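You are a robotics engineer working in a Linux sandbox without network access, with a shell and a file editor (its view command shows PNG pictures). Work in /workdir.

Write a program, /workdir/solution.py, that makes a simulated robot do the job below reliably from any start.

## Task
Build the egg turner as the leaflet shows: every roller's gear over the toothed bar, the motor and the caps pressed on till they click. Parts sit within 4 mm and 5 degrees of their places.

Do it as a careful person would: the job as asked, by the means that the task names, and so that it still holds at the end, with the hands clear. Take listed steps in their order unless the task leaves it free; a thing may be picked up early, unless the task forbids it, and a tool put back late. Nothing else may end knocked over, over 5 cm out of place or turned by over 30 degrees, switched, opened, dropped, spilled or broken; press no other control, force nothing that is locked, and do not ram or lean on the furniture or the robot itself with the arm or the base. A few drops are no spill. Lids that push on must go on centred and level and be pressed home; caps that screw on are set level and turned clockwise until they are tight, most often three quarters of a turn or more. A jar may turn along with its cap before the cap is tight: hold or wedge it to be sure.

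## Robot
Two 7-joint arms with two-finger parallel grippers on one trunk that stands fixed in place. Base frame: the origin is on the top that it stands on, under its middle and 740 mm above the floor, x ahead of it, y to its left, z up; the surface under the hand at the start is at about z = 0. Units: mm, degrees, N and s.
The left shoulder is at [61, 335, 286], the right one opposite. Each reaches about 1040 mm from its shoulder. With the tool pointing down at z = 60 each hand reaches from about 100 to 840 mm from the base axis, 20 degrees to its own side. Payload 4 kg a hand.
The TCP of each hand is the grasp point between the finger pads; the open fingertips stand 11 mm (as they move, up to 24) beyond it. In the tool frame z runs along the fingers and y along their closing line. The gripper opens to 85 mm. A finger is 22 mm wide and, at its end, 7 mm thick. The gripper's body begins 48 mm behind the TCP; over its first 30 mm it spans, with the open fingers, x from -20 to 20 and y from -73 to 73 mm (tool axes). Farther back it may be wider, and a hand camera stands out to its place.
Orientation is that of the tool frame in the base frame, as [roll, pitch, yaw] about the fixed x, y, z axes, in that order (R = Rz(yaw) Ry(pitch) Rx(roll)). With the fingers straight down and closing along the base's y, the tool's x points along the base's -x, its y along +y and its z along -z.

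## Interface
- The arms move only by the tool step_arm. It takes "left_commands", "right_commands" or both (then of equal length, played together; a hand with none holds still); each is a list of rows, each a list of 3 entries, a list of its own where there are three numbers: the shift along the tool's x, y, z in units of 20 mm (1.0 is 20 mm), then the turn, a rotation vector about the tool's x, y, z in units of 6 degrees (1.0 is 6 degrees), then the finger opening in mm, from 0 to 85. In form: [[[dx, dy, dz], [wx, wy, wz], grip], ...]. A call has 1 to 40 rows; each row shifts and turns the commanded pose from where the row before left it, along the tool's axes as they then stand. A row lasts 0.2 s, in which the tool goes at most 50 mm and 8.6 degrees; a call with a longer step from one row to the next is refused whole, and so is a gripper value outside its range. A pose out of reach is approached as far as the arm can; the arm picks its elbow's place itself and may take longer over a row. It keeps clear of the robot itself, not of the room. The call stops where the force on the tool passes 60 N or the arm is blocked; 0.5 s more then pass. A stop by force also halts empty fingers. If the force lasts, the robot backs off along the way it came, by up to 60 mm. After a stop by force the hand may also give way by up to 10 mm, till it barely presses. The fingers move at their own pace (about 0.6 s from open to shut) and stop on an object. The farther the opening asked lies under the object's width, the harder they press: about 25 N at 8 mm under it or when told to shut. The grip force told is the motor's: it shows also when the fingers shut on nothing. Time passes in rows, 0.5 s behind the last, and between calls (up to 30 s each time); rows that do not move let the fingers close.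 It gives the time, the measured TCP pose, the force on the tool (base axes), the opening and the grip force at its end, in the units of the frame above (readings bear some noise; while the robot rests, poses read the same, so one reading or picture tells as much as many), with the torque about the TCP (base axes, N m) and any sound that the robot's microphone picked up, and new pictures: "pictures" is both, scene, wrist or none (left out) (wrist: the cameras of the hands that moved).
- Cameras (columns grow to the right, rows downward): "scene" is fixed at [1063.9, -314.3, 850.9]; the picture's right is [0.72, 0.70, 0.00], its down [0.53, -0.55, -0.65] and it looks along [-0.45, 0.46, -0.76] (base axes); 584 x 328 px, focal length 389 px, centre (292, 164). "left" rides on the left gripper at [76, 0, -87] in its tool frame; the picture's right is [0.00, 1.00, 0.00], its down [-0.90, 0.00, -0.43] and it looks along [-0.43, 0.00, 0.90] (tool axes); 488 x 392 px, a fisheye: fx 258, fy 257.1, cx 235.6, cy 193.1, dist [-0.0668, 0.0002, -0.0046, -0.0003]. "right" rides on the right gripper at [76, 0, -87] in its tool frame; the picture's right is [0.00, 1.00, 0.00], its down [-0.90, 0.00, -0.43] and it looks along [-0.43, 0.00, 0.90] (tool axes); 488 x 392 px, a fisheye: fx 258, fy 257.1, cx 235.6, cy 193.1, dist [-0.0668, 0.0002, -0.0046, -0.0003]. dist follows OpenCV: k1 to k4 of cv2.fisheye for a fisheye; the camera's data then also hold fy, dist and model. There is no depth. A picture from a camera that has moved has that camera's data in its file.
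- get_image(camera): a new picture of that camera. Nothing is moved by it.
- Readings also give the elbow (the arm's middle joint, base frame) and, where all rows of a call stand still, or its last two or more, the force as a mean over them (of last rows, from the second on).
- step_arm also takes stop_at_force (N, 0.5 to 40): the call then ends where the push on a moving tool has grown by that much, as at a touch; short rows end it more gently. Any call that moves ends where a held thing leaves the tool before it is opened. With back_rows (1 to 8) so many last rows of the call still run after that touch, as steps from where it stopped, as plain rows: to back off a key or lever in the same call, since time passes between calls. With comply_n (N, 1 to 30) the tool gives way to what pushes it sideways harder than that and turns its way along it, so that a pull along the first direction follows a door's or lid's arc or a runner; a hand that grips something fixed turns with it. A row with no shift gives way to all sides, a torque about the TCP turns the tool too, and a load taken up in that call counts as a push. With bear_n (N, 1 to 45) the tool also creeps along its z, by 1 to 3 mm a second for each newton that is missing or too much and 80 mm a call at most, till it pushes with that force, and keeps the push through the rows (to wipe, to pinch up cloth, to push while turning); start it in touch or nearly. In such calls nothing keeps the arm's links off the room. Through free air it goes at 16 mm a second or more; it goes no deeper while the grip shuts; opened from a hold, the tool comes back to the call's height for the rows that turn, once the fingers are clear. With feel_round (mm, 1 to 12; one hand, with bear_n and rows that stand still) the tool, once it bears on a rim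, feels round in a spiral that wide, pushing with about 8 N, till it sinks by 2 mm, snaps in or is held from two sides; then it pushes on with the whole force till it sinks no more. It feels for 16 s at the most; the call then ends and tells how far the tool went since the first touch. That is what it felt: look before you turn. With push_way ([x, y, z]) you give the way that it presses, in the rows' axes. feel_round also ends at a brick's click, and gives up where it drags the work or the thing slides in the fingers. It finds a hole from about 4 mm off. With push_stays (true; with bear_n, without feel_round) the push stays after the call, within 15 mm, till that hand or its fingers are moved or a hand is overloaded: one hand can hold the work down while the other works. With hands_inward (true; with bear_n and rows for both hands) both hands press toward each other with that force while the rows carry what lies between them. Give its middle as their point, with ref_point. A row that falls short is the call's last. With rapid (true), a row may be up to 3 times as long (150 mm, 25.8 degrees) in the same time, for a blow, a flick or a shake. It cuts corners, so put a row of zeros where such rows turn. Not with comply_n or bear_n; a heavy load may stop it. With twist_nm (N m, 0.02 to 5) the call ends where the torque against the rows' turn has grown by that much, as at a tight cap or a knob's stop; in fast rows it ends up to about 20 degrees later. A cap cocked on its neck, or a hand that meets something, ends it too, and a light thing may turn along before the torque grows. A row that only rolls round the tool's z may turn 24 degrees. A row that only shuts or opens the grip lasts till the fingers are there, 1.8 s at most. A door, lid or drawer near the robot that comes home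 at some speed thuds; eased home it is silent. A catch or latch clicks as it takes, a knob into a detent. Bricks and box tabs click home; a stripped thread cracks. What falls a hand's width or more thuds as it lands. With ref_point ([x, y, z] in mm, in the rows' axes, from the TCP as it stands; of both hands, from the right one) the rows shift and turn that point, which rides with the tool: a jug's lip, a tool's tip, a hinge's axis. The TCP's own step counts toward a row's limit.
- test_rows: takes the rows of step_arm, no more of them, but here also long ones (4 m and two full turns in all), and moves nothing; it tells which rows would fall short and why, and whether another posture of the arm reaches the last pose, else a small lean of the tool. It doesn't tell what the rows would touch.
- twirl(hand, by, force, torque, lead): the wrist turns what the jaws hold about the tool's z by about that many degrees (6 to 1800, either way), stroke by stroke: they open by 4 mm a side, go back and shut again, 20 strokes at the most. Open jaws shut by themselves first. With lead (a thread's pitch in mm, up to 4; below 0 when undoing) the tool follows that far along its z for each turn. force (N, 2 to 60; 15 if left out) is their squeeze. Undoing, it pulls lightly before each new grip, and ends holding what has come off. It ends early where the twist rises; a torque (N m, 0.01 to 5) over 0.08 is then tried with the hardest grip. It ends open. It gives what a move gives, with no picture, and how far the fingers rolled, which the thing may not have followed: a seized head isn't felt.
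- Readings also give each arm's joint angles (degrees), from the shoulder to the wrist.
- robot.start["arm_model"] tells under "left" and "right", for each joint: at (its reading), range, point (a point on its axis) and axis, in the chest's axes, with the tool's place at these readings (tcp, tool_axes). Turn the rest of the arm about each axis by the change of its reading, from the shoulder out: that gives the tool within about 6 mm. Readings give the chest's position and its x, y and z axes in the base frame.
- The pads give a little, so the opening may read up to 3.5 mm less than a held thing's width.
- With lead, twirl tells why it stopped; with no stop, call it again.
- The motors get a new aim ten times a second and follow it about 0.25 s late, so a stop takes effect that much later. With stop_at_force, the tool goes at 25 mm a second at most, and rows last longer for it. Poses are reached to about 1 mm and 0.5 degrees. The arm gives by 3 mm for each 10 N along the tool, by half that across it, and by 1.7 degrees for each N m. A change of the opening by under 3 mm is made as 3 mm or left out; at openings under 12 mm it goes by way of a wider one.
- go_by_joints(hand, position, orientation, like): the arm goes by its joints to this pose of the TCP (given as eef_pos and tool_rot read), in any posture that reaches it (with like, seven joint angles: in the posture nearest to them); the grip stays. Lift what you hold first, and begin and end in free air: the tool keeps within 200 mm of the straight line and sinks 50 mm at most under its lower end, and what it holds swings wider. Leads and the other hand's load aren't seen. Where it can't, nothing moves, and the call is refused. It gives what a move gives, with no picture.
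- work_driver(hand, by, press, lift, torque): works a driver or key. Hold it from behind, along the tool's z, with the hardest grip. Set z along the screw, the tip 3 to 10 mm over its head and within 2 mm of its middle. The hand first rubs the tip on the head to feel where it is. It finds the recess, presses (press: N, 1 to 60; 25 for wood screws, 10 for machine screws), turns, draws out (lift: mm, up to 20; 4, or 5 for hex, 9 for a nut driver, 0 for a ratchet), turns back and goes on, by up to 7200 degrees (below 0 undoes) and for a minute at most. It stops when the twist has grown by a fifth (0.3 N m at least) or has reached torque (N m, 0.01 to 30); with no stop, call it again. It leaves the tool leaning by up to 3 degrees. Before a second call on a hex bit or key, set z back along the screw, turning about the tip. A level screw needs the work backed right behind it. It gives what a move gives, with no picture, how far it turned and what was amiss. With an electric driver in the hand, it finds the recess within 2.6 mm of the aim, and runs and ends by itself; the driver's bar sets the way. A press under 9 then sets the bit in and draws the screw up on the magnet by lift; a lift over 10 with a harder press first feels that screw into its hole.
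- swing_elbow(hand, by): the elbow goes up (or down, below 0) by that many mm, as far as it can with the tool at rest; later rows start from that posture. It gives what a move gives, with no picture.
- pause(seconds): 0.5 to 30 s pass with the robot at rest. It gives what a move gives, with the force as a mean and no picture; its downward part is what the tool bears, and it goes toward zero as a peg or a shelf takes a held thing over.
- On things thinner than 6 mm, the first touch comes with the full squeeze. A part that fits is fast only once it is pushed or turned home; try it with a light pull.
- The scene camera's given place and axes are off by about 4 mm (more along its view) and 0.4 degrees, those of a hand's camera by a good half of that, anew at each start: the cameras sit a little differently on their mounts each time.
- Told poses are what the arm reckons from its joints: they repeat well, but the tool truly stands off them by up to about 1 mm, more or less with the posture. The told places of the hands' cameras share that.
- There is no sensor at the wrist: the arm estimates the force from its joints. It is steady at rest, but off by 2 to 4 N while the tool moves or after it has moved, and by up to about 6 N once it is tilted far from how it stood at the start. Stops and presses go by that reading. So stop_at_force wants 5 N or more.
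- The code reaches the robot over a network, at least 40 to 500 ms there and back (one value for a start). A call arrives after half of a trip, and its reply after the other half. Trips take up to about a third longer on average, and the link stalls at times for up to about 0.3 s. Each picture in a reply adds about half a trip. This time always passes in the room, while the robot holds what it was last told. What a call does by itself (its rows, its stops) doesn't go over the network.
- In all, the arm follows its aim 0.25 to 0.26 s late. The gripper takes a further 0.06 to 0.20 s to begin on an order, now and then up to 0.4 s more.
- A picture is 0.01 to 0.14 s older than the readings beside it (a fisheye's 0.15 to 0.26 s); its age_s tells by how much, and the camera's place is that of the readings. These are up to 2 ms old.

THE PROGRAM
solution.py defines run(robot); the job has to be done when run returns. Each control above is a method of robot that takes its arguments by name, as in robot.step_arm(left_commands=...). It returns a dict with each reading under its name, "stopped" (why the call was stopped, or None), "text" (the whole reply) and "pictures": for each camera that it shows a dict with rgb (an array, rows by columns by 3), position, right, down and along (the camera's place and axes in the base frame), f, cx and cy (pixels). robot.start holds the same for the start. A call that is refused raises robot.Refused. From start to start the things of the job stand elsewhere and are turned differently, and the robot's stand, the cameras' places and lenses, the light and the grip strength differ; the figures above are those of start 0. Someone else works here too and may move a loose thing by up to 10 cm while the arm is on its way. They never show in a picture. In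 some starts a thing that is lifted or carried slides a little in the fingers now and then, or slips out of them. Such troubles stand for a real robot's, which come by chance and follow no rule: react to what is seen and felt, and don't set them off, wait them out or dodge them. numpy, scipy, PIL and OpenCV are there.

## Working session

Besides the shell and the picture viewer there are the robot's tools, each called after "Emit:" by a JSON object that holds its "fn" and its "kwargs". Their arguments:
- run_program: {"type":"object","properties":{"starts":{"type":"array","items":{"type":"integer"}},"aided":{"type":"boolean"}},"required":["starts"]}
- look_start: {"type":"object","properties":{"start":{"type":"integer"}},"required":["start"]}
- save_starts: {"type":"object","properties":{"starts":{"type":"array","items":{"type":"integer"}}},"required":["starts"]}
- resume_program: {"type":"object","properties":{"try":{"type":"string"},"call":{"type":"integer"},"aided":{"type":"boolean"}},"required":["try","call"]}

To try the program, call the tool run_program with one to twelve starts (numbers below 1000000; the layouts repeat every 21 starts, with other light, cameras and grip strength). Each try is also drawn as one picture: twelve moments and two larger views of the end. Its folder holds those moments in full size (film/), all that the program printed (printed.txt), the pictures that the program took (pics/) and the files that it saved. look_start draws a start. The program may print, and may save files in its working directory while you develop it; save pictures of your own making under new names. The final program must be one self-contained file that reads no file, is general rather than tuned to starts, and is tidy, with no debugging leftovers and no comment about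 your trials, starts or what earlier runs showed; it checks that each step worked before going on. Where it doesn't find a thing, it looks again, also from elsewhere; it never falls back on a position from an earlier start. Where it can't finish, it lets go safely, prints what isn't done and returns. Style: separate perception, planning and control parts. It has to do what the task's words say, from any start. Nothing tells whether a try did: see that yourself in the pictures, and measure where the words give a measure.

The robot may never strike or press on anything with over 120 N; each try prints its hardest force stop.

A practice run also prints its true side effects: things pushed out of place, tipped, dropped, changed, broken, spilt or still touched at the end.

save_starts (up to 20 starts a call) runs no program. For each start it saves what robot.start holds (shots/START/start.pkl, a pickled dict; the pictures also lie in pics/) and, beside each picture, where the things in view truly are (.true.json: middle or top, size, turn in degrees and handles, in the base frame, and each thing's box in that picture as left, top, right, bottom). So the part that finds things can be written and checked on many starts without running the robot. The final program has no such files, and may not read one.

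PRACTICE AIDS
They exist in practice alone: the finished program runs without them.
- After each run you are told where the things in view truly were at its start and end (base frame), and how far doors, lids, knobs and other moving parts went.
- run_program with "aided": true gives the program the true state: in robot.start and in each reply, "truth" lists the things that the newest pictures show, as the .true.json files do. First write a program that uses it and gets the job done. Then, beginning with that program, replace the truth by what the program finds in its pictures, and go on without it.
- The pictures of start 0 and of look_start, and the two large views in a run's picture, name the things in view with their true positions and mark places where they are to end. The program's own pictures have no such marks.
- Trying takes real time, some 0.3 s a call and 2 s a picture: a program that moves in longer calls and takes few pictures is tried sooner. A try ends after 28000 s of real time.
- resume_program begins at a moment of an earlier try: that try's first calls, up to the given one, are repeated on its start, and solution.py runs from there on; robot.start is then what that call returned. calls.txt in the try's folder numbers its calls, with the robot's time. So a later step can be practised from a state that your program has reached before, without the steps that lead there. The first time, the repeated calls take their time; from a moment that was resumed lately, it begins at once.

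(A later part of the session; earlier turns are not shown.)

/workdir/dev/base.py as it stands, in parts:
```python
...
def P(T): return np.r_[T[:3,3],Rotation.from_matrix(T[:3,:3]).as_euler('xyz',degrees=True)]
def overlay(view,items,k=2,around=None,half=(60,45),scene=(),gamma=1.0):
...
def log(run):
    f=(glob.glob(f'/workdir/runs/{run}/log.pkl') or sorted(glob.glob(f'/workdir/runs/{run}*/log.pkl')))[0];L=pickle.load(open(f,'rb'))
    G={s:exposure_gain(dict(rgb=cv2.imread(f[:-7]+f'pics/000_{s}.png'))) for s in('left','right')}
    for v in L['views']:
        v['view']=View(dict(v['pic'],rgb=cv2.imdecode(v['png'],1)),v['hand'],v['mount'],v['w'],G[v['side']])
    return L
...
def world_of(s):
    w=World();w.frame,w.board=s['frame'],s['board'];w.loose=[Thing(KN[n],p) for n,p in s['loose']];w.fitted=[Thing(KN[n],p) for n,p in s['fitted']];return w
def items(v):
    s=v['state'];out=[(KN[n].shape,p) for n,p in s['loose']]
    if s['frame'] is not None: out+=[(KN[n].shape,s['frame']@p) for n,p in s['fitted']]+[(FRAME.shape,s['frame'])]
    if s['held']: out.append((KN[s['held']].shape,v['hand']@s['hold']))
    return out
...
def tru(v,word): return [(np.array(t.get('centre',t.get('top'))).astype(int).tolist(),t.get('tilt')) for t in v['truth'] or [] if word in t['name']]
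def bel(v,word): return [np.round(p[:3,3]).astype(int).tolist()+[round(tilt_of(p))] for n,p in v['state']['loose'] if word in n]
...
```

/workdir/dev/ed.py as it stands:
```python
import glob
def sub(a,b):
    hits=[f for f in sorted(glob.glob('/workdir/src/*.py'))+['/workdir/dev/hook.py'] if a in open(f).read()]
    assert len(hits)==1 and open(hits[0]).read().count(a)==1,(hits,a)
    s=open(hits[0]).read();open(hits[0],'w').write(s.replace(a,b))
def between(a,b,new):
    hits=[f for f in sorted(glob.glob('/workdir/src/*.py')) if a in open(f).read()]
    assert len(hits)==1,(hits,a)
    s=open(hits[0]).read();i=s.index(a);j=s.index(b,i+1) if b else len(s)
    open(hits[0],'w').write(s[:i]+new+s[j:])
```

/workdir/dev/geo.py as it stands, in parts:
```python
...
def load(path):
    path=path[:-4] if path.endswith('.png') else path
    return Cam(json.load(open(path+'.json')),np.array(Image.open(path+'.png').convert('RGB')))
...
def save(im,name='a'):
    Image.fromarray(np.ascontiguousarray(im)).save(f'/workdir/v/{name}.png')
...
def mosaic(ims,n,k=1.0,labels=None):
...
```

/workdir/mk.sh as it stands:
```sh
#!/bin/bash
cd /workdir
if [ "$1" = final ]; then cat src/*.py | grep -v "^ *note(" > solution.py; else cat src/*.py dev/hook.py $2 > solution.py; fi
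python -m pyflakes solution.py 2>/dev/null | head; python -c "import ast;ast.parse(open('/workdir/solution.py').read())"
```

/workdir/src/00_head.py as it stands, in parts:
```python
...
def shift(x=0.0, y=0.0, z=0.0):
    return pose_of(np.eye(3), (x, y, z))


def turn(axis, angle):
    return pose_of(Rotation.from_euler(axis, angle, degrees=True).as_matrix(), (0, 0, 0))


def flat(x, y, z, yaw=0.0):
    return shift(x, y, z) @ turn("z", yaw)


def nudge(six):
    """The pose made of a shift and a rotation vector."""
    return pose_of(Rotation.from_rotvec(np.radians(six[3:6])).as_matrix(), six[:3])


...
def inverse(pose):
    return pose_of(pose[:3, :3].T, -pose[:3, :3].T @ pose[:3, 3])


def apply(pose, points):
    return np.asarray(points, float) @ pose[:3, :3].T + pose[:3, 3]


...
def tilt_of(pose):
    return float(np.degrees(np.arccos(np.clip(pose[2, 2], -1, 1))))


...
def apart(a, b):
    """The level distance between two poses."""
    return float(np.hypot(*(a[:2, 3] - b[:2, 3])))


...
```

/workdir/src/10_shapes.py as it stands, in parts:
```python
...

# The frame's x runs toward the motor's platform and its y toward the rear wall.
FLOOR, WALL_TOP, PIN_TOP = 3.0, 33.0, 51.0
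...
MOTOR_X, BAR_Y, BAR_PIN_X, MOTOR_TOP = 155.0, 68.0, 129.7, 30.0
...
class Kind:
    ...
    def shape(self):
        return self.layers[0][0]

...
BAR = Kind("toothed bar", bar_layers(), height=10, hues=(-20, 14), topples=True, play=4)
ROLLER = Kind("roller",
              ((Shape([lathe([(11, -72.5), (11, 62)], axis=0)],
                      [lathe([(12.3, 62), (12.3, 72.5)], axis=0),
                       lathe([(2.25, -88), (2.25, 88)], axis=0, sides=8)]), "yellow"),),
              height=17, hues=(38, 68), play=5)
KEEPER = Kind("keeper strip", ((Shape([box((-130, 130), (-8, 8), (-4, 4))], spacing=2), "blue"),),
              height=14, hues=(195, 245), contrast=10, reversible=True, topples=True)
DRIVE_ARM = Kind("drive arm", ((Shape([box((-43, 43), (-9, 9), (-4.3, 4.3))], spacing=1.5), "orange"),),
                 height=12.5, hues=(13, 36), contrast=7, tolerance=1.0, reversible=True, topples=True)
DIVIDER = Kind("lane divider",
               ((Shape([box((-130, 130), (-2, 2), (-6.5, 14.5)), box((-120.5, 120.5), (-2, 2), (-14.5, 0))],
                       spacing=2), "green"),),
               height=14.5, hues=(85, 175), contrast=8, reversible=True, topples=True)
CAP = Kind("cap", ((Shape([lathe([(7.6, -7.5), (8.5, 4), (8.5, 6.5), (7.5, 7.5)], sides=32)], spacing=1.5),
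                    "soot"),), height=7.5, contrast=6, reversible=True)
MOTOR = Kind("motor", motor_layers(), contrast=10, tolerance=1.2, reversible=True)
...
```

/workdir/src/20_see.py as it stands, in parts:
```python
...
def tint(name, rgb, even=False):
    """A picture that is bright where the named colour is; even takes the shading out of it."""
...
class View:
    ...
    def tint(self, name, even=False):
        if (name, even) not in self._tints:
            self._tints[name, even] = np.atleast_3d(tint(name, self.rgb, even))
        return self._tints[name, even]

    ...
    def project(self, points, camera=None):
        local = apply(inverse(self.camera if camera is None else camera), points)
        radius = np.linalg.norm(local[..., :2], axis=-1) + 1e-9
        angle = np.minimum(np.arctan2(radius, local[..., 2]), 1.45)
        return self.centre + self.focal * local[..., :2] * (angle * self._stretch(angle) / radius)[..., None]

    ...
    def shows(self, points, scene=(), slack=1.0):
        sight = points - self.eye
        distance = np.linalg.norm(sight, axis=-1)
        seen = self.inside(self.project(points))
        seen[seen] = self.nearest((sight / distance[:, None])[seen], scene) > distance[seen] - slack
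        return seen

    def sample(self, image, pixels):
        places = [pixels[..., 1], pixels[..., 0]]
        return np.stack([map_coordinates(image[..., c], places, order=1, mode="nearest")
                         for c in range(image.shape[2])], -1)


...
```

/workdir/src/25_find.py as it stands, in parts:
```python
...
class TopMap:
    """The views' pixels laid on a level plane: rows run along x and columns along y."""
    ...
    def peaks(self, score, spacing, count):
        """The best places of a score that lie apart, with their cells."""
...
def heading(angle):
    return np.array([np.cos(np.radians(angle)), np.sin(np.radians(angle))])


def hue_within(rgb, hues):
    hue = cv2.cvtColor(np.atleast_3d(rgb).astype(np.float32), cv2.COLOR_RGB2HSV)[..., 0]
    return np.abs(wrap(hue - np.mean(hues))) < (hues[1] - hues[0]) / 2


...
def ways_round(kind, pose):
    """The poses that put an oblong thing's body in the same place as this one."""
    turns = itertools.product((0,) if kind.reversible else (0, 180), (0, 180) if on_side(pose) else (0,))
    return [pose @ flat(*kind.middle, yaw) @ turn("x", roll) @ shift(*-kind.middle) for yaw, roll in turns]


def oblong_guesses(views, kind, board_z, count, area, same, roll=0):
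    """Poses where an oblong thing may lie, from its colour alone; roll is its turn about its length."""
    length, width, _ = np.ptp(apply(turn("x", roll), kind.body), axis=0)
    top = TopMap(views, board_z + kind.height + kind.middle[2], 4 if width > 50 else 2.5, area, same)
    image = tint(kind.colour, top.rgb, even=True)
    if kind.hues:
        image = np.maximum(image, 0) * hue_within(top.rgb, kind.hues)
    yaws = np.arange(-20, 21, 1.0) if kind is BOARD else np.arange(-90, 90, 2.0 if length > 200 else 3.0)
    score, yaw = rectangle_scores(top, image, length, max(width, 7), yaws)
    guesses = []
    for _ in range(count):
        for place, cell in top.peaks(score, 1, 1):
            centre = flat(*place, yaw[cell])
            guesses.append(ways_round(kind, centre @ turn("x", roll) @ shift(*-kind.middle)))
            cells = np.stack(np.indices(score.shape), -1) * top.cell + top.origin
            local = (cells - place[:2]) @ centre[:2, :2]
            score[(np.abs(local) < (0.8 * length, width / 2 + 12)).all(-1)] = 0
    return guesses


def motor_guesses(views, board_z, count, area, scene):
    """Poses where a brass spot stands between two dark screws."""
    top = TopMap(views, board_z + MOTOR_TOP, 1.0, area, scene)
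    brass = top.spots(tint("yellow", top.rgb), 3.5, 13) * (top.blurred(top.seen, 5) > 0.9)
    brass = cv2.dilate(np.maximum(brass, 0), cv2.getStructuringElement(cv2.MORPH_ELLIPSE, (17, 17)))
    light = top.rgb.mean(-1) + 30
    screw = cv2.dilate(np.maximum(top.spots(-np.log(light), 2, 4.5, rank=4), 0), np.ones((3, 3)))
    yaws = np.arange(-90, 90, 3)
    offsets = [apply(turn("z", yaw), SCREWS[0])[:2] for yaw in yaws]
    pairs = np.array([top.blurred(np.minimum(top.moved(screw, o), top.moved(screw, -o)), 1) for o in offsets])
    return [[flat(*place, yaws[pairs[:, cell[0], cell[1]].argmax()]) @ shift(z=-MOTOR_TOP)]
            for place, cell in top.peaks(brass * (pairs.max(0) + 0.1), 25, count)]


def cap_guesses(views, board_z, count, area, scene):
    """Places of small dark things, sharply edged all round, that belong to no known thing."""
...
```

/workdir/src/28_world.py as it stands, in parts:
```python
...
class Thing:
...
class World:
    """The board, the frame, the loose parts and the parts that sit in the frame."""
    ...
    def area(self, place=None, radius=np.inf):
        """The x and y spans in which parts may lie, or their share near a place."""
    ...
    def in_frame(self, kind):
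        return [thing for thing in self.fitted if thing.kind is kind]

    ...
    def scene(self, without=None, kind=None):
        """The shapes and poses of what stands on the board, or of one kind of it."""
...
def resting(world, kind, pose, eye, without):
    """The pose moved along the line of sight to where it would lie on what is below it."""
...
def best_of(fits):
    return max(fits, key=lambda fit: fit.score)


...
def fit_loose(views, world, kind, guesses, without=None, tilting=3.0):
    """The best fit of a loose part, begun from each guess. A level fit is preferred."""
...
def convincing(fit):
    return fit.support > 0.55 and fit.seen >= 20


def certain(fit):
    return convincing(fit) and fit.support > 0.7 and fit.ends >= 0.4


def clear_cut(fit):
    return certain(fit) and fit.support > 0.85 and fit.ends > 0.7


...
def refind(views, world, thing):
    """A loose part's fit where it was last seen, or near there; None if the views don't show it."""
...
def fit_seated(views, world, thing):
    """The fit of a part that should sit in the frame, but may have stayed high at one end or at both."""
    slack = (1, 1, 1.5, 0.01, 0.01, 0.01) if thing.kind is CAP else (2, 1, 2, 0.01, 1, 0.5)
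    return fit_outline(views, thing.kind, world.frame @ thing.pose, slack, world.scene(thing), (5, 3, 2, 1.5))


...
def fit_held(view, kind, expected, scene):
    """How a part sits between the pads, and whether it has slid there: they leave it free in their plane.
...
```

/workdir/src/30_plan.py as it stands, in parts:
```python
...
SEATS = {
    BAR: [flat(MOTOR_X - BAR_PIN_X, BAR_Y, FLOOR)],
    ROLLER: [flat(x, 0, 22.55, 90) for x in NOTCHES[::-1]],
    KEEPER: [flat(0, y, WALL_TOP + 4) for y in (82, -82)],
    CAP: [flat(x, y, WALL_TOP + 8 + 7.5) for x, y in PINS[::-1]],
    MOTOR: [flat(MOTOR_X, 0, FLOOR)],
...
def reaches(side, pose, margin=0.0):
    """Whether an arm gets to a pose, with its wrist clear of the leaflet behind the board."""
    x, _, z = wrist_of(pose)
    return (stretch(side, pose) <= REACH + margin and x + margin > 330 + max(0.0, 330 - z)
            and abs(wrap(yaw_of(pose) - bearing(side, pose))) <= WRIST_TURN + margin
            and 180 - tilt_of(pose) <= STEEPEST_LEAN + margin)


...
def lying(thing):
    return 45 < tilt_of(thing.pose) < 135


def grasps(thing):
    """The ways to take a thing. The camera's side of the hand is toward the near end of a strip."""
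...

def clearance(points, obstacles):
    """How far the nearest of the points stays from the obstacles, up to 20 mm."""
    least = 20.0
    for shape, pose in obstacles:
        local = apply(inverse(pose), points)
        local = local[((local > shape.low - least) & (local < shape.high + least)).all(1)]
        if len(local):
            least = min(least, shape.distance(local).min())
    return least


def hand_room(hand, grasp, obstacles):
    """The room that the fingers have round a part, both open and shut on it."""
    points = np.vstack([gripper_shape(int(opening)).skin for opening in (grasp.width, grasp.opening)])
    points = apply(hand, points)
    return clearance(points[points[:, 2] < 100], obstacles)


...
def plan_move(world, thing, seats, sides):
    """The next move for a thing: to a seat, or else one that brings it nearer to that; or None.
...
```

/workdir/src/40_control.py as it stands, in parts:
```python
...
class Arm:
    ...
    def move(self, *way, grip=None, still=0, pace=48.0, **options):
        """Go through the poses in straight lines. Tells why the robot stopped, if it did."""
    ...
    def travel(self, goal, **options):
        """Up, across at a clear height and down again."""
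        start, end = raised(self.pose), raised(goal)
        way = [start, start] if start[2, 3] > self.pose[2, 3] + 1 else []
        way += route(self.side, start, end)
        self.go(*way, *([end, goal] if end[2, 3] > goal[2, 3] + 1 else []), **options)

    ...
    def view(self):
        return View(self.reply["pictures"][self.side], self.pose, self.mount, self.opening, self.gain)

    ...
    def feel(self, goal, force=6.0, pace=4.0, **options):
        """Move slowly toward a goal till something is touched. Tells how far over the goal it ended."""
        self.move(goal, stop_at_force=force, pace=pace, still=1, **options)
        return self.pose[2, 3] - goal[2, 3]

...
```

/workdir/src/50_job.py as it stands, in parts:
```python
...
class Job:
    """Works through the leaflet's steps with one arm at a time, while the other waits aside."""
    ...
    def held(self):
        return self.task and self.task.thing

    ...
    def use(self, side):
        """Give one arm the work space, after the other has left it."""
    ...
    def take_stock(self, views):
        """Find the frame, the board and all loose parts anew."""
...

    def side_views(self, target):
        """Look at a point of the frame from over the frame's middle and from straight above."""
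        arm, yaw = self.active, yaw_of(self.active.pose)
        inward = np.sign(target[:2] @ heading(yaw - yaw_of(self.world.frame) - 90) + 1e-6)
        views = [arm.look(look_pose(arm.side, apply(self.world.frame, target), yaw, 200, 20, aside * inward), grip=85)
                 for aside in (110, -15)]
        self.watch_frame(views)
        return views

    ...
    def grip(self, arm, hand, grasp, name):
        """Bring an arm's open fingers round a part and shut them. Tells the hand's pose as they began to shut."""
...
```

```bash
cd /workdir/dev; cat > e.py <<'E'
from ed import *
between('def candidates(','def refind(','''def in_colour(views, kind, pose, scene):
    """Whether enough of what the views show along a part's middle has its hue."""
    points = apply(pose, kind.middle + np.outer(np.linspace(-0.7, 0.7, 15), (kind.shape.high[0], 0, 0)))
    shown = [view.sample(view.rgb, view.project(points[view.shows(points, scene, slack=15)])) for view in views]
    colours = np.concatenate(shown)
    return kind.hues is None or (len(colours) > 0 and hue_within(colours[None], kind.hues).mean() > 0.4)


def candidates(views, world, kind, count, area, without, roll, hidden):
    """Fits at the likeliest places for parts of a kind, leaving out what the hidden things cover."""
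    if kind is CAP:
        groups = [[flat(*place)] for place, _ in cap_guesses(views, world.level, count + 3, area, hidden)]
    elif kind is MOTOR:
        groups = [[pose @ turn("z", yaw) for yaw in (0, 45, 90, 135)]
                  for pose, in motor_guesses(views, world.level, 3, area, hidden)]
    else:
        groups = oblong_guesses(views, kind, world.level, count + 2, area, hidden, roll)
    for guesses in groups:
        eye = min((view.eye for view in views), key=lambda e: np.linalg.norm(e - guesses[0][:3, 3]))
        near = [view for view in views if np.linalg.norm((view.eye - guesses[0][:3, 3])[:2]) < 0.9 * view.eye[2]]
        fit = fit_loose(near or views, world, kind, guesses, without, tilting=0.3)
        if not clear_cut(fit) and kind is not CAP:
            lowered = [resting(world, kind, guess, eye, without) for guess in guesses]
            fit = best_of([fit, fit_loose(near or views, world, kind, lowered, without)])
        if roll and convincing(fit):
            fit = best_of([fit, fit_loose(near or views, world, kind, ways_round(kind, fit.pose), without)])
        if (certain if roll else convincing)(fit) and in_colour(near or views, kind, fit.pose, world.scene(without)):
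            yield fit


def search(views, world, kind, count, area, without=None):
    """Fits of up to count parts of a kind that aren't yet known, the best first.

    A coloured part is sought anywhere, then clear of all known things, and then lying on its side.
    """
    known, same = world.scene(without), world.scene(without, kind)
    rounds = [(0, same), (0, known)] + [(90, same), (90, known)] * kind.topples if kind.hues else [(0, known)]
    found = []
    for roll, hidden in rounds:
        fits, found = [*found, *candidates(views, world, kind, count, area, without, roll, hidden)], []
        for fit in sorted(fits, key=lambda fit: -fit.score):
            others = [pose for _, pose in same] + [other.pose for other in found]
            if all(np.linalg.norm(fit.pose[:3, 3] - pose[:3, 3]) > 12 for pose in others):
                found.append(fit)
        if sum(map(clear_cut, found)) >= count:
            break
    return found[:count]


''')
E
python e.py; cat > t.py <<'E'
from base import *
for r,groups in (('022_start307',([194,195,196],[197,198,199,200],[201,202,203,204],[205,206,207,208])),('022_start316',([195,196,197],[198,199,200,201]))):
  L=log(r)
  for idx in groups:
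    V=[L['views'][i] for i in idx];w=world_of(V[0]['state']);w.loose=[t for t in w.loose if t.kind is not DRIVE_ARM];views=[v['view'] for v in V];t=time.time()
    print(idx,V[0]['who'][0],[tru(v,'drive') for v in V if tru(v,'drive')][:1],[(P(f.pose).round(0),'%.2f %.2f %d'%(f.support,f.ends,f.seen)) for f in search(views,w,DRIVE_ARM,1,w.area())],'%.0fs'%(time.time()-t))
E
python t.py; cat > t3.py <<'E'
from base import *
for f in sorted(glob.glob('/workdir/runs/01[234]*/log.pkl')):
    L=pickle.load(open(f,'rb'));V=L['views']
    first=[v for v in V if v['who'][0]=='examine'][0]['state']['loose']
    m=[p for n,p in first if n=='motor'];pk=[p for v in V if v['who'][0]=='pick' for n,p in v['state']['loose'] if n=='motor']
    if m and pk: print('%.0f'%max(apart(m[0],p) for p in pk),end=' ')
E
python t3.py
```

```text
[194, 195, 196] examine [[([529, -111, 14], 180)]] [(array([502., 221.,  42.,   0.,  -0.,  -1.]), '0.71 0.58 140')] 8s
[197, 198, 199, 200] look_over [[([529, -111, 14], 180)]] [] 7s
[201, 202, 203, 204] look_over [[([529, -111, 14], 180)]] [] 9s
[205, 206, 207, 208] look_over [[([529, -111, 14], 180)]] [] 9s
[195, 196, 197] examine [[([566, 389, 14], 0)]] [(array([476., -57.,  17.,  -0.,   0.,   2.]), '0.92 0.73 60')] 3s
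[198, 199, 200, 201] look_over [[([566, 389, 14], 0)]] [] 8s
1 1 309 322 0 392 1 1 1 1 2 0 1 0 0 1 1 381 1 0 2 1 27 1 1 1 0 0 248 1 0 
```

```bash
cd /workdir/dev; cat > t.py <<'E'
from base import *
ims=[]
for r,idx in (('022_start307',[197,198,199,200]),('022_start316',[198,199,200,201])):
    L=log(r)
    V=[L['views'][i] for i in idx];w=world_of(V[0]['state']);w.loose=[t for t in w.loose if t.kind is not DRIVE_ARM];views=[v['view'] for v in V]
    top=TopMap(views,w.level+12.5,1.5,w.area(),w.scene())
    im=np.maximum(tint('orange',top.rgb,even=True),0)*hue_within(top.rgb,DRIVE_ARM.hues)
    ims+=[np.clip(top.rgb,0,255).astype(np.uint8),np.dstack([np.clip(im*2.5,0,255).astype(np.uint8)]*3)]
    for g in oblong_guesses(views,DRIVE_ARM,w.level,3,w.area(),w.scene()):
        f=fit_loose(views,w,DRIVE_ARM,g,None,tilting=.3);lo=resting(w,DRIVE_ARM,g[0],min((v.eye for v in views),key=lambda e:np.linalg.norm(e-g[0][:3,3])),None);f2=fit_loose(views,w,DRIVE_ARM,[lo])
        print(P(g[0]).round(),'%.2f %.2f'%(f.support,f.ends),P(f2.pose).round(),'%.2f %.2f'%(f2.support,f2.ends))
save(mosaic(ims,2))
E
python t.py
```

```text
[783. 650.  22.   0.   0. -87.] 0.00 0.00 [789. 657.   5.   0.   0. -90.] 0.00 0.00
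[783. 580.  22.   0.   0. -90.] 0.00 0.00 [788. 602.   6.   0.   0. -90.] 0.00 0.00
[ 508. -410.   22.    0.    0.    3.] 0.00 0.00 [ 491. -426.    7.    0.   -0.   -0.] 0.00 0.00
[781. 645.  22.   0.   0. -87.] 0.13 0.00 [788. 661.   5.  -0.   0. -89.] 0.12 0.00
[ 506. -410.   22.    0.    0.    3.] 0.00 0.00 [ 486. -427.    6.    0.   -0.   -0.] 0.00 0.00
[783. 168.  22.   0.   0. -87.] 0.00 0.00 [789. 170.   4.   0.   0. -90.] 0.00 0.00
```

View /workdir/v/a.png

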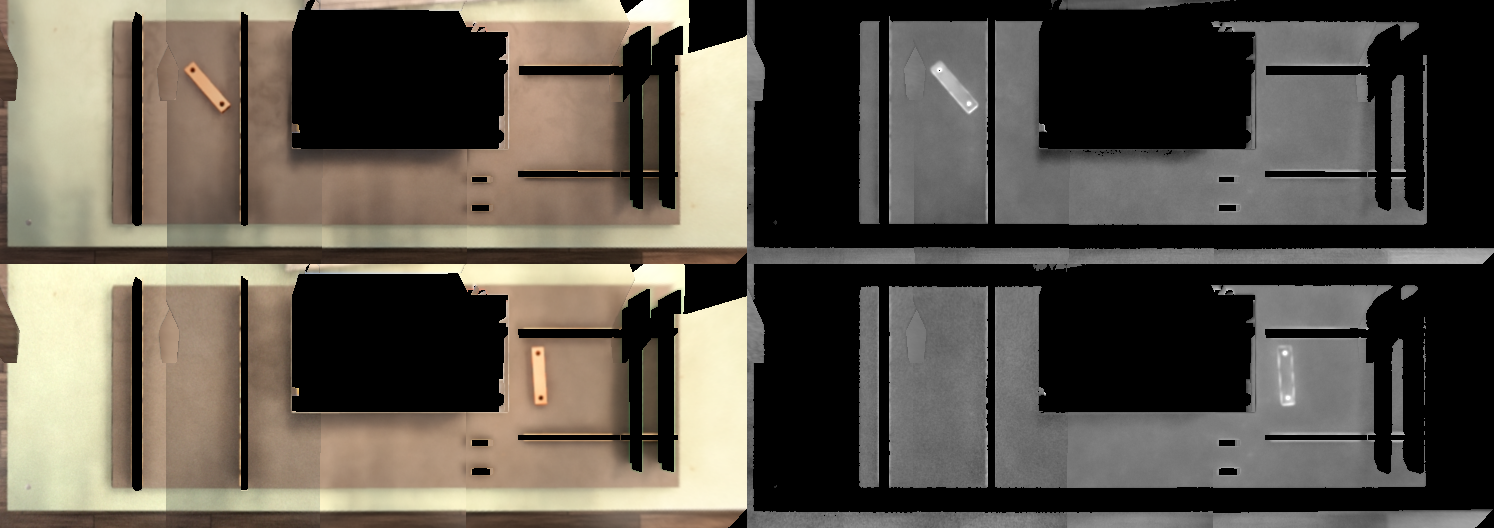

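```bash
cd /workdir/dev; cat > e.py <<'E'
from ed import *
between('def in_colour(','def candidates(','')
sub('''        if (certain if roll else convincing)(fit) and in_colour(near or views, kind, fit.pose, world.scene(without)):
            yield fit
''','''        in_the_open = clearance(apply(fit.pose, [kind.middle]), world.scene(without)) > 0
        if in_the_open and (certain(fit) if roll else convincing(fit)):
            yield fit
''')
s=open('/workdir/src/30_plan.py').read()
a=s.index('def clearance(');b=s.index('def hand_room(');fn=s[a:b]
open('/workdir/src/30_plan.py','w').write(s[:a]+s[b:])
sub('''# The frame's x runs toward''',fn+'''# The frame's x runs toward''')
E
python e.py; cat > t.py <<'E'
from base import *
import base,sys,os
runs=sorted(os.path.basename(os.path.dirname(f)) for f in glob.glob('/workdir/runs/0[12]*/log.pkl'))
runs=[r for r in runs if r[:3] in('014','021','022') or r in('020_start111','020_start2057')][int(sys.argv[1])::2]
old=base.tint
def plain(name,rgb,even=False): return old(name,rgb,even and name!='orange')
for r in runs:
    L=log(r);out=[]
    for fn in (old,plain):
        base.tint=fn;o=[]
        for v in L['views']: v['view']._tints={}
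        V=[v for v in L['views'][:12] if v['who'][0]=='look_over']
        later=[v for v in L['views'][12:] if v['who'][0]=='examine'][0]
        M={v['side']:v['mount'] for v in L['views']};views=[]
        for v in V: v['view'].mount=M[v['side']];views.append(v['view'])
        w=world_of(later['state']);w.loose=[t for t in w.loose if t.kind in (BAR,ROLLER,KEEPER,DIVIDER)]
        g=[np.linalg.norm(apply(inverse(w.board),x[0][:3,3])[:2]-(110,120))<12 for x in oblong_guesses(views,DRIVE_ARM,w.level,4,w.area(),[])]
        f=search(views,w,DRIVE_ARM,1,w.area())
        o.append('rank %s %s'%(g.index(True) if any(g) else '-',f and '%.2f %s'%(f[0].score,apply(inverse(w.board),f[0].pose[:3,3]).round().astype(int))))
        for i,v in enumerate(L['views']):
            if v['who'][0]=='line_up' and v['state']['held']=='drive arm':
                w=world_of(v['state']);o.append('h%.2f'%fit_held(v['view'],DRIVE_ARM,v['state']['hold'],w.scene())[0].score);break
        for i,v in enumerate(L['views']):
            if v['who'][:2]==['side_views','check'] and v['state']['fitted'][-1][0]=='drive arm':
                w=world_of(v['state']);o.append('c%.2f'%fit_seated([v['view'],L['views'][i+1]['view']],w,w.fitted[-1]).score);break
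        out.append(' '.join(o))
    print(r[9:],' | '.join(out))
E
python t.py 0 > /tmp/a & python t.py 1 > /tmp/b; wait; cat /tmp/a /tmp/b
```

```text
100 rank 0 1.19 [109 120  14] h1.29 c1.02 | rank 0 1.19 [109 120  14] h1.29 c1.02
102 rank 0 1.30 [110 120  12] h1.19 c1.05 | rank 0 1.30 [110 120  12] h1.19 c1.05
104 rank 0 1.30 [109 120  12] h1.20 c0.99 | rank 0 1.29 [109 120  12] h1.21 c0.99
106 rank 0 1.19 [110 120  12] h1.25 c1.14 | rank 0 1.21 [110 120  12] h1.25 c1.14
108 rank 0 1.30 [110 120  13] h1.30 c1.27 | rank 0 1.30 [110 120  13] h1.30 c1.27
110 rank 0 1.30 [110 120  13] h1.27 c1.08 | rank 0 1.30 [110 120  13] h1.27 c1.08
111 rank 0 1.30 [110 120  13] | rank 0 1.30 [110 120  13]
105 rank 0 1.30 [110 120  12] | rank 0 1.30 [110 120  12]
2005 rank 0 1.29 [110 120  13] | rank 0 1.29 [110 120  13]
301 rank 0 1.30 [110 120  13] h1.27 c1.03 | rank 0 1.30 [110 120  13] h1.27 c1.03
307 rank 0 1.29 [110 120  12] | rank 0 1.29 [110 120  12]
313 rank 0 1.29 [109 120  13] h1.28 c1.17 | rank 0 1.29 [109 120  13] h1.28 c1.16
101 rank 0 1.18 [109 120  14] h1.26 c1.00 | rank 0 1.18 [109 120  14] h1.26 c1.01
103 rank 0 1.30 [109 120  13] h1.16 c0.88 | rank 0 1.30 [109 120  13] h0.94 c0.87
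105 rank 0 1.29 [110 120  13] h1.29 c1.13 | rank 0 1.29 [110 120  13] h1.29 c1.13
107 rank 0 1.30 [110 121  14] h1.29 c1.20 | rank 0 1.30 [110 121  14] h1.29 c1.20
109 rank 0 1.30 [110 121  12] h1.26 c1.06 | rank 0 1.30 [110 121  12] h1.26 c1.06
111 rank 0 1.30 [109 120  13] | rank 0 1.30 [109 120  13]
2057 rank 0 1.27 [110 120  13] | rank 0 1.27 [110 120  13]
108 rank 0 1.28 [110 120  14] | rank 0 1.28 [110 120  14]
2029 rank 0 1.30 [111 120  11] h1.30 c1.25 | rank 0 1.30 [111 120  11] h1.30 c1.25
304 rank 0 1.30 [110 120  12] | rank 0 1.30 [110 120  12]
310 rank 0 1.29 [110 120  13] | rank 0 1.29 [110 120  13]
316 rank 0 1.24 [109 120  13] h1.30 c1.09 | rank 0 1.24 [109 120  13] h1.30 c1.09
```

```bash
cd /workdir/dev; cat > e.py <<'E'
from ed import *
sub('''    image = tint(kind.colour, top.rgb, even=True)
''','''    image = tint(kind.colour, top.rgb, even=kind is not DRIVE_ARM)      # the board has that one's hue, but darker
''')
E
python e.py; cat > t.py <<'E'
from base import *
for r,groups in (('022_start307',([194,195,196],[197,198,199,200],[201,202,203,204],[205,206,207,208])),('022_start316',([195,196,197],[198,199,200,201]))):
  L=log(r)
  for idx in groups:
    V=[L['views'][i] for i in idx];w=world_of(V[0]['state']);w.loose=[t for t in w.loose if t.kind is not DRIVE_ARM];views=[v['view'] for v in V];t=time.time()
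    print(idx,V[0]['who'][0],[tru(v,'drive') for v in V if tru(v,'drive')][:1],[(P(f.pose).round(0),'%.2f %.2f %d'%(f.support,f.ends,f.seen)) for f in search(views,w,DRIVE_ARM,1,w.area())],'%.0fs'%(time.time()-t))
E
python t.py; cat > t.py <<'E'
from base import *
ims=[]
for r,idx in (('022_start304',[187,188,189]),('022_start310',[189,190,191]),('021_start105',[161,162,163]),('021_start108',[163,164,165]),('021_start2005',[193,194,195])):
    L=log(r)
    for i in idx: v=L['views'][i];ims.append(cv2.resize(overlay(v['view'],[],k=1,gamma=.8),None,fx=.75,fy=.75,interpolation=cv2.INTER_AREA))
    print(r,[L['views'][i]['who'][0] for i in idx])
save(mosaic(ims,3))
E
python t.py
```

```text
[194, 195, 196] examine [[([529, -111, 14], 180)]] [(array([ 529., -111.,   14.,   -0.,   -0.,   41.]), '0.96 0.88 380')] 1s
[197, 198, 199, 200] look_over [[([529, -111, 14], 180)]] [(array([ 529., -110.,   15.,   -0.,   -0.,   41.]), '0.98 1.00 244')] 1s
[201, 202, 203, 204] look_over [[([529, -111, 14], 180)]] [(array([ 528., -110.,   15.,   -0.,   -0.,   41.]), '0.94 0.87 232')] 1s
[205, 206, 207, 208] look_over [[([529, -111, 14], 180)]] [(array([ 529., -110.,   15.,    0.,   -0.,   41.]), '0.96 0.99 296')] 3s
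[195, 196, 197] examine [[([566, 389, 14], 0)]] [(array([565., 389.,  13.,  -0.,   0.,   3.]), '0.99 0.98 380')] 1s
[198, 199, 200, 201] look_over [[([566, 389, 14], 0)]] [(array([566., 388.,  15.,  -0.,  -0.,   3.]), '0.92 1.00 296')] 3s
022_start304 ['examine', 'examine', 'examine']
022_start310 ['examine', 'examine', 'examine']
021_start105 ['examine', 'examine', 'examine']
021_start108 ['examine', 'examine', 'examine']
021_start2005 ['examine', 'examine', 'examine']
```

View /workdir/v/a.png

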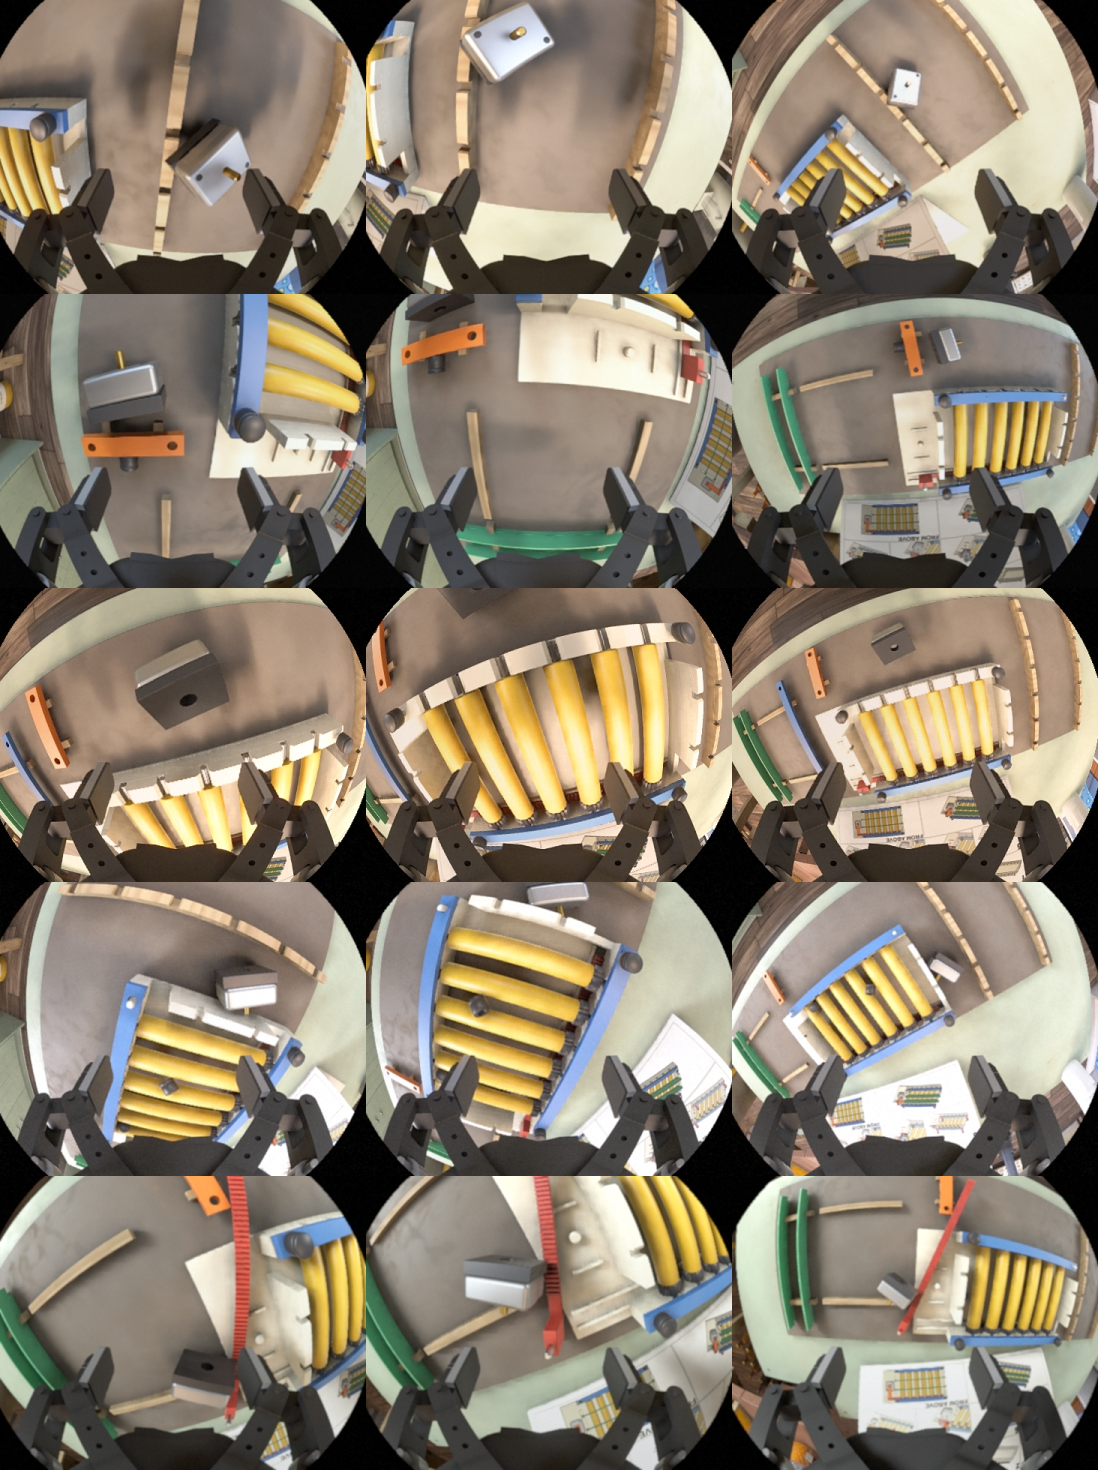

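```bash
cd /workdir/dev; cat > t.py <<'E'
from base import *
L=log('022_start304')
for idx in ([187,188,189],[190,191,192,193],[194,195,196,197],[198,199,200,201],[202,203,204]):
    V=[L['views'][i] for i in idx];w=world_of(V[0]['state']);w.loose=[t for t in w.loose if t.kind is not MOTOR];views=[v['view'] for v in V];t=time.time()
    for g, in motor_guesses(views,w.level,2,w.area(),w.scene()):
        near=[v for v in views if np.linalg.norm((v.eye-g[:3,3])[:2])<0.9*v.eye[2]] or views
        G=[g@shift(z=MOTOR_TOP+8)@nudge(np.r_[0,0,0,20*heading(a),0])@flat(0,0,-MOTOR_TOP,y) for a in range(0,360,60) for y in (0,45,90,135)]
        f=fit_loose(near,w,MOTOR,G)
        print(idx[0],P(g).round(),P(f.pose).round(),round(tilt_of(f.pose)),'%.2f %.2f %d'%(f.support,f.ends,f.seen),'%.0fs'%(time.time()-t))
E
python t.py
```

```text
187 [605. -96.   9.   0.   0.  -3.] [612. -96.  14.  -1. -12.   0.] 12 0.24 0.20 342 10s
187 [578. -74.   9.   0.   0.  78.] [582. -82.  15.  11.  13. 174.] 17 0.23 0.24 399 16s
190 [601. -58.   9.   0.   0. -48.] [595. -80.  22.   5.  35.  88.] 36 0.35 0.40 367 13s
190 [575. -61.   9.   0.   0. -57.] [576. -83.  23.  -8.  40.  84.] 41 0.35 0.38 362 19s
194 [593. -92.  10.   0.   0.  36.] [588. -79.  25.  26. -13.  37.] 29 0.92 0.92 253 10s
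194 [650. 579.  10.   0.   0. -51.] [654. 558.  16. -34. -36. -41.] 48 0.38 0.35 205 13s
198 [600. -93.  10.   0.   0.  15.] [588. -80.  23.  23. -13.  38.] 27 0.93 0.89 237 12s
198 [ 711. -211.   10.    0.    0.  -54.] [ 710. -198.   21.    0.  -27.   89.] 27 0.37 0.41 263 15s
202 [590. -91.  10.   0.   0.  42.] [586. -79.  24.  27. -10.  39.] 29 0.69 0.68 362 8s
202 [ 711. -205.   10.    0.    0.  -72.] [ 695. -211.   23.   33.   18.   80.] 37 0.37 0.39 164 12s
```

```bash
cd /workdir/dev; cat > e.py <<'E'
from ed import *
sub('''def motor_guesses(views, board_z, count, area, scene):
    """Poses where a brass spot stands between two dark screws."""
''','''def motor_guesses(views, board_z, count, area, scene, lean=0):
    """Poses where a brass spot stands between two dark screws; with a lean, as if one edge were propped up."""
''')
sub('''    return [[flat(*place, yaws[pairs[:, cell[0], cell[1]].argmax()]) @ shift(z=-MOTOR_TOP)]
            for place, cell in top.peaks(brass * (pairs.max(0) + 0.1), 25, count)]
''','''    leans = [nudge(np.r_[0, 0, 8, lean * heading(way), 0]) for way in range(0, 360, 60)] if lean else [np.eye(4)]
    return [[flat(*place, yaws[pairs[:, cell[0], cell[1]].argmax()]) @ leaning @ flat(0, 0, -MOTOR_TOP, yaw)
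             for leaning in leans for yaw in (0, 45, 90, 135)]
            for place, cell in top.peaks(brass * (pairs.max(0) + 0.1), 25, count)]
''')
sub('''        groups = [[pose @ turn("z", yaw) for yaw in (0, 45, 90, 135)]
                  for pose, in motor_guesses(views, world.level, 3, area, hidden)]
''','''        groups = motor_guesses(views, world.level, 2 if roll else 3, area, hidden, roll)
''')
sub('''        if not clear_cut(fit) and kind is not CAP:
''','''        if not clear_cut(fit) and kind is not CAP and not (roll and kind is MOTOR):
''')
sub('''
    A coloured part is sought anywhere, then clear of all known things, and then lying on its side.
    """''','''
    Each round has a roll and the things whose places are left out. Later rounds seek what is still missing.
    """''')
sub('''    rounds = [(0, same), (0, known)] + [(90, same), (90, known)] * kind.topples if kind.hues else [(0, known)]
''','''    rounds = {CAP: [(0, known)], MOTOR: [(0, known), (20, known)]}.get(
        kind, [(0, same), (0, known)] + [(90, same), (90, known)] * kind.topples)
''')
E
python e.py; cat > t.py <<'E'
from base import *
import sys
if sys.argv[1]=='a':
  L=log('022_start304')
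  for idx in ([187,188,189],[190,191,192,193],[194,195,196,197],[198,199,200,201]):
    V=[L['views'][i] for i in idx];w=world_of(V[0]['state']);w.loose=[t for t in w.loose if t.kind is not MOTOR];views=[v['view'] for v in V];t=time.time()
    F=search(views,w,MOTOR,1,w.area());print(idx,[(P(f.pose).round(),'%.2f %.2f'%(f.support,f.ends)) for f in F],'%.0fs'%(time.time()-t))
  th=Thing(MOTOR,F[0].pose);w.loose.append(th)
  for idx in ([187,188],[202,203]):
    f=refind([L['views'][i]['view'] for i in idx],w,th);print(f and (P(f.pose).round(),f.support))
  m=plan_move(w,th,SEATS[MOTOR],{'left':0,'right':1.5});print(m.side,m.seat is not None,P(th.pose@m.grasp.hold).round())
for s in map(int,sys.argv[2:]):
    L=log('014_start%d'%s)
    V=[v for v in L['views'][:12] if v['who'][0]=='look_over']
    later=[v for v in L['views'][12:] if v['who'][0]=='examine'][0]
    M={v['side']:v['mount'] for v in L['views']}
    views=[]
    for v in V: v['view'].mount=M[v['side']];views.append(v['view'])
    j=Job.__new__(Job);j.world=World();j.world.frame=later['state']['frame'];t=time.time()
    j.take_stock(views)
    old=later['state']['loose'];out=[]
    for th in j.world.loose:
        d=min([np.linalg.norm(th.pose[:3,3]-p[:3,3]) for n,p in old if n==th.kind.name] or [999])
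        if d>2 or (lying(th) and th.kind.topples): out.append((th.kind.name,round(d),round(tilt_of(th.pose))))
    print(s,len(j.world.loose),len(old),out,'%.0fs'%(time.time()-t))
E
python t.py a 100 101 102 103 104 > /tmp/a & python t.py b 105 106 107 108 109 110 111 > /tmp/b; wait; cat /tmp/a /tmp/b
```

```text
[187, 188, 189] [] 36s
[190, 191, 192, 193] [] 48s
[194, 195, 196, 197] [(array([588., -79.,  25.,  26., -13.,  37.]), '0.92 0.92')] 35s
[198, 199, 200, 201] [(array([588., -79.,  24.,  25., -13.,  38.]), '0.95 0.93')] 48s
(array([586., -79.,  24.,  28., -10.,  39.]), 0.7984189723320159)
(array([587., -80.,  24.,  27., -10.,  39.]), 0.6491228070175439)
left False [590. -89.  58. 180.   0.  44.]
100 17 17 [] 51s
101 17 17 [] 48s
102 17 17 [] 47s
103 17 17 [('roller', 9, 5)] 30s
104 17 17 [('roller', 2, 0)] 29s
105 17 17 [('lane divider', 46, 0)] 48s
106 17 17 [] 48s
107 17 17 [] 45s
108 17 17 [] 40s
109 17 17 [] 47s
110 17 17 [] 49s
111 17 16 [('motor', 999, 18)] 48s
```

```bash
cd /workdir/dev; cat > t3.py <<'E'
from base import *
by={}
for f in sorted(glob.glob('/workdir/runs/0[12]*/log.pkl')):
    L=pickle.load(open(f,'rb'));V=L['views'];r=f.split('/')[-2];s=int(r.split('start')[1])
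    ex=[v for v in V if v['who'][0]=='examine']
    if not ex or r[:3]<'012': continue
    first=ex[0]['state']['loose']
    by.setdefault(s%21,[]).append((s,[p[:2,3] for n,p in first if n=='motor'],[p[:2,3] for n,p in first if n=='cap'],ex[0]['state']['frame'][:2,3]))
for k,v in sorted(by.items()):
    print(k,' '.join('%d:m%s c%d'%(s,np.round(m[0]).astype(int).tolist() if m else '-',max(min(np.linalg.norm(a-b) for b in v[0][2]) for a in c)) for s,m,c,F in v).replace(', ',','))
E
python t3.py
```

```text
0 0:m[683,75] c0 105:m[684,76] c1 105:m[684,75] c1 105:m[684,75] c1
1 1:m[711,253] c0 106:m[711,253] c0 316:m[711,253] c0
2 2:m[681,101] c0 107:m[681,101] c1
3 3:m[787,-9] c0 108:m[787,-9] c137 108:m[788,-9] c137 108:m[787,-9] c137
4 4:m[720,212] c0 109:m[723,213] c2
5 5:m[680,128] c0 110:m[679,128] c1
6 6:m[743,208] c0 111:m- c0 111:m[742,208] c0
7 7:m[686,220] c0 301:m[686,220] c1
8 29:m[687,245] c0
9 9:m[715,180] c0
10 10:m[744,120] c0 2005:m[745,119] c1 2005:m[745,119] c1 304:m[744,119] c2
11 11:m[703,242] c0
12 12:m[730,94] c0
13 13:m[742,138] c0 2029:m[746,137] c3 2029:m[746,137] c3 307:m[744,139] c1
14 35:m[693,202] c0
15 15:m[715,159] c0
16 37:m[736,170] c0 100:m[734,171] c1 310:m[734,169] c2
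17 17:m[717,234] c0 101:m[716,234] c1
18 39:m[698,202] c0 102:m[698,201] c424
19 103:m[739,166] c0 313:m[739,166] c0
20 20:m[697,226] c0 104:m[696,226] c1 2057:m[697,226] c0
```

```bash
cd /workdir/dev; cat > t3.py <<'E'
from base import *
for r in ('012_start3','014_start108','013_start39','014_start102'):
    L=pickle.load(open(f'/workdir/runs/{r}/log.pkl','rb'));V=L['views']
    first=[v for v in V if v['who'][0]=='examine'][0]
    print(r,sorted(bel(first,'cap')),sorted({tuple(t[0]) for v in V[:12] for t in tru(v,'cap')}))
E
python t3.py; grep -hE "Trouble|survey" ../runs/012_start3/printed.txt ../runs/014_start102/printed.txt
```

```text
012_start3 [[395, 148, 9, 90], [409, 85, 8, 0], [723, -20, 17, 0], [780, 156, 17, 0]] [(723, -20, 17), (759, 292, 17), (765, -63, 17), (780, 156, 17)]
014_start108 [[723, -21, 17, 0], [759, 292, 17, 0], [766, -63, 17, 0], [780, 156, 17, 0]] []
013_start39 [[595, -10, 17, 0], [656, 3, 17, 0], [718, 263, 17, 0], [758, 374, 9, 90]] [(595, -10, 17), (656, 3, 17), (718, 263, 17), (758, 374, 8)]
014_start102 [[494, -422, 9, 90], [656, 3, 17, 0], [718, 262, 16, 0], [759, 375, 8, 90]] []
Trouble: a cap isn't where it was.
Trouble: a cap isn't where it was.
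[c183 v82 t490] survey 
Trouble: a roller doesn't sit in its place.
Trouble: a roller doesn't sit in its place.
Trouble: a cap isn't where it was.
[c274 v123 t677] survey 
Trouble: the left arm didn't arrive: stopped in row 4 (left hand): the held thing left the tool; the commanded pose is now the measured one.
Trouble: the drive arm didn't go down into its place.
Trouble: the drive arm didn't go down into its place.
```

```bash
cd /workdir; sed -n '/  bar /,$p' runs/014_start102/printed.txt | cut -c1-110 | head -24; grep -h "down drive" runs/01[234]*/printed.txt runs/02[12]*/printed.txt | sed -E 's/.*arm \[ *([-0-9.]+) +([-0-9.]+) +([-0-9.]+) *\].*/\3/' | tr '\n' ' '; echo; grep -h "^  bar " runs/01[234]*/printed.txt runs/02[12]*/printed.txt | awk '{printf "%s:%s ",substr($2,1,4),$3}'
```

```text
  bar 0.76/0.87/135 -0.1
[c327 v144 t828] pick left drive arm cost 1.2 [690. 300.  21.]
  held 0.92/0.85/106  [ 0.1 -0.1  0.2 -0.   0.4 -0. ]
  down drive arm [ 0.7 -0.2  9.5] [0.1 0.5 1.6] True
Trouble: the drive arm didn't go down into its place.
[c335 v146 t842] recover 
  held 0.88/0.82/104  [-0.3 -0.1 -0.1 -0.  -0.5 -0.1]
  down drive arm [ 0.9  0.1 11.1] [ 0.5 -0.5  2.4] True
Trouble: the drive arm didn't go down into its place.
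[c340 v147 t850] recover 
  held 0.89/0.82/104  [-0.2 -0.1 -0.1 -0.  -0.4 -0. ]
  down drive arm [ 0.4  0.8 -1.3] [-0.5  1.3  2.5] False
  gap -1.2 1.00/1.00/101
  check drive arm 0.69/0.76/237 [ 0.2  0.7 -0.6] [ 0.2  0.6 -0.5]
[c352 v153 t872] pick left lane divider cost 0.0 [581. 532.  23.]
  held 0.95/1.00/105  [-0.1 -0.1 -0.1  0.   0.1 -0.1]
  down lane divider [-0.4 -0.3  0. ] [ 0.2 -0.1  0.7] False
  gap 0.7 1.00/1.00/105
  check lane divider 0.98/0.89/349 [-0.3  0.4  0.2] [-0.3  0.4 -0.3]
[c367 v160 t904] pick left lane divider cost 0.0 [581. 578.  23.]
  held 0.99/1.00/105  [-0.4 -0.  -0.1  0.   0.1 -0.1]
  down lane divider [-0.4  0.  -0.4] [2.  0.8 3. ] False
  gap 0.0 1.00/1.00/105
  check lane divider 0.97/0.85/349 [-0.4 -0.2 -0.4] [-0.7 -0.2  0.4]
0.7 1.7 0.6 1.2 5.9 1.9 -0. 0.1 0.6 0.7 -0.2 -0.1 3.9 0.2 0.5 -0.5 -0. 4. -0.6 9.5 11.1 -1.3 -0.8 0.1 0.1 0.1 0.1 0.3 1.1 0.1 -0.1 0.8 -0. -0.5 
0.83:0.5 0.82:-0.5 0.74:1.0 0.70:0.7 0.82:0.0 0.93:0.5 0.70:0.3 0.90:-0.6 0.85:-0.0 0.69:-0.2 0.90:-1.0 0.65:-0.3 0.61:0.1 0.76:-0.1 0.78:-0.0 0.73:-1.0 0.84:1.4 0.79:-0.1 0.73:-0.4 0.77:1.2 0.85:0.8 0.73:-0.0 0.79:0.4 0.85:-1.5 0.79:-1.1 0.85:0.9 0.68:0.1 
```

```bash
cd /workdir; cat > dev/mess_hook.py <<'E'


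# ---- dev: wrong beliefs on purpose ----
_M=dict(rng=None,slid=False,frames=2)
def _rng(s):
    if _M['rng'] is None: _M['rng']=np.random.default_rng(int(s.active.robot.start['pictures']['scene']['rgb'].sum())%100000)
    return _M['rng']
_examine=Job.examine
def _ex(s,thing,side,yaw):
    rng=_rng(s)
    if rng.random()<0.4 and not getattr(thing,'messed',False):
        thing.messed=True;d=rng.uniform(40,100)*heading(rng.uniform(0,360));a=rng.uniform(-25,25)
        thing.pose=shift(*d)@thing.pose@turn('z',a);print('  MESS',thing.kind.name,d.round(),round(a))
    return _examine(s,thing,side,yaw)
Job.examine=_ex
_insert=Job.insert
def _ins(s):
    rng=_rng(s)
    if _M['frames'] and rng.random()<0.12:
        _M['frames']-=1;d=rng.uniform(10,100)*heading(rng.uniform(0,360));a=rng.uniform(-10,10)
        s.world.frame=shift(*d)@s.world.frame@turn('z',a);print('  MESS frame',d.round(),round(a),s.held.kind.name)
    return _insert(s)
Job.insert=_ins
_cb=Job.centre_bar
def _c(s):
    if not _M['slid']:
        _M['slid']=True;world,bar=s.world,s.world.in_frame(BAR)[0];d=_rng(s).choice([-6,5])
        arm=s.use('left');grasp=next(g for g in grasps(bar) if reaches(arm.side,world.frame@bar.pose@g.hold));hand=world.frame@bar.pose@grasp.hold
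        arm.travel(shift(z=45)@hand,grip=grasp.width+9);s.grip(arm,hand,grasp,BAR.name)
        arm.feel(shift(*(world.frame[:3,0]*d))@arm.pose,pace=1);print('  MESS bar slid',d,arm.reply['stopped'],arm.force)
        arm.move(grip=grasp.width+9,still=1);arm.move(shift(z=45)@arm.pose,pace=8)
    return _cb(s)
Job.centre_bar=_c
E
./mk.sh dev dev/mess_hook.py
```

```text
(no output)
```

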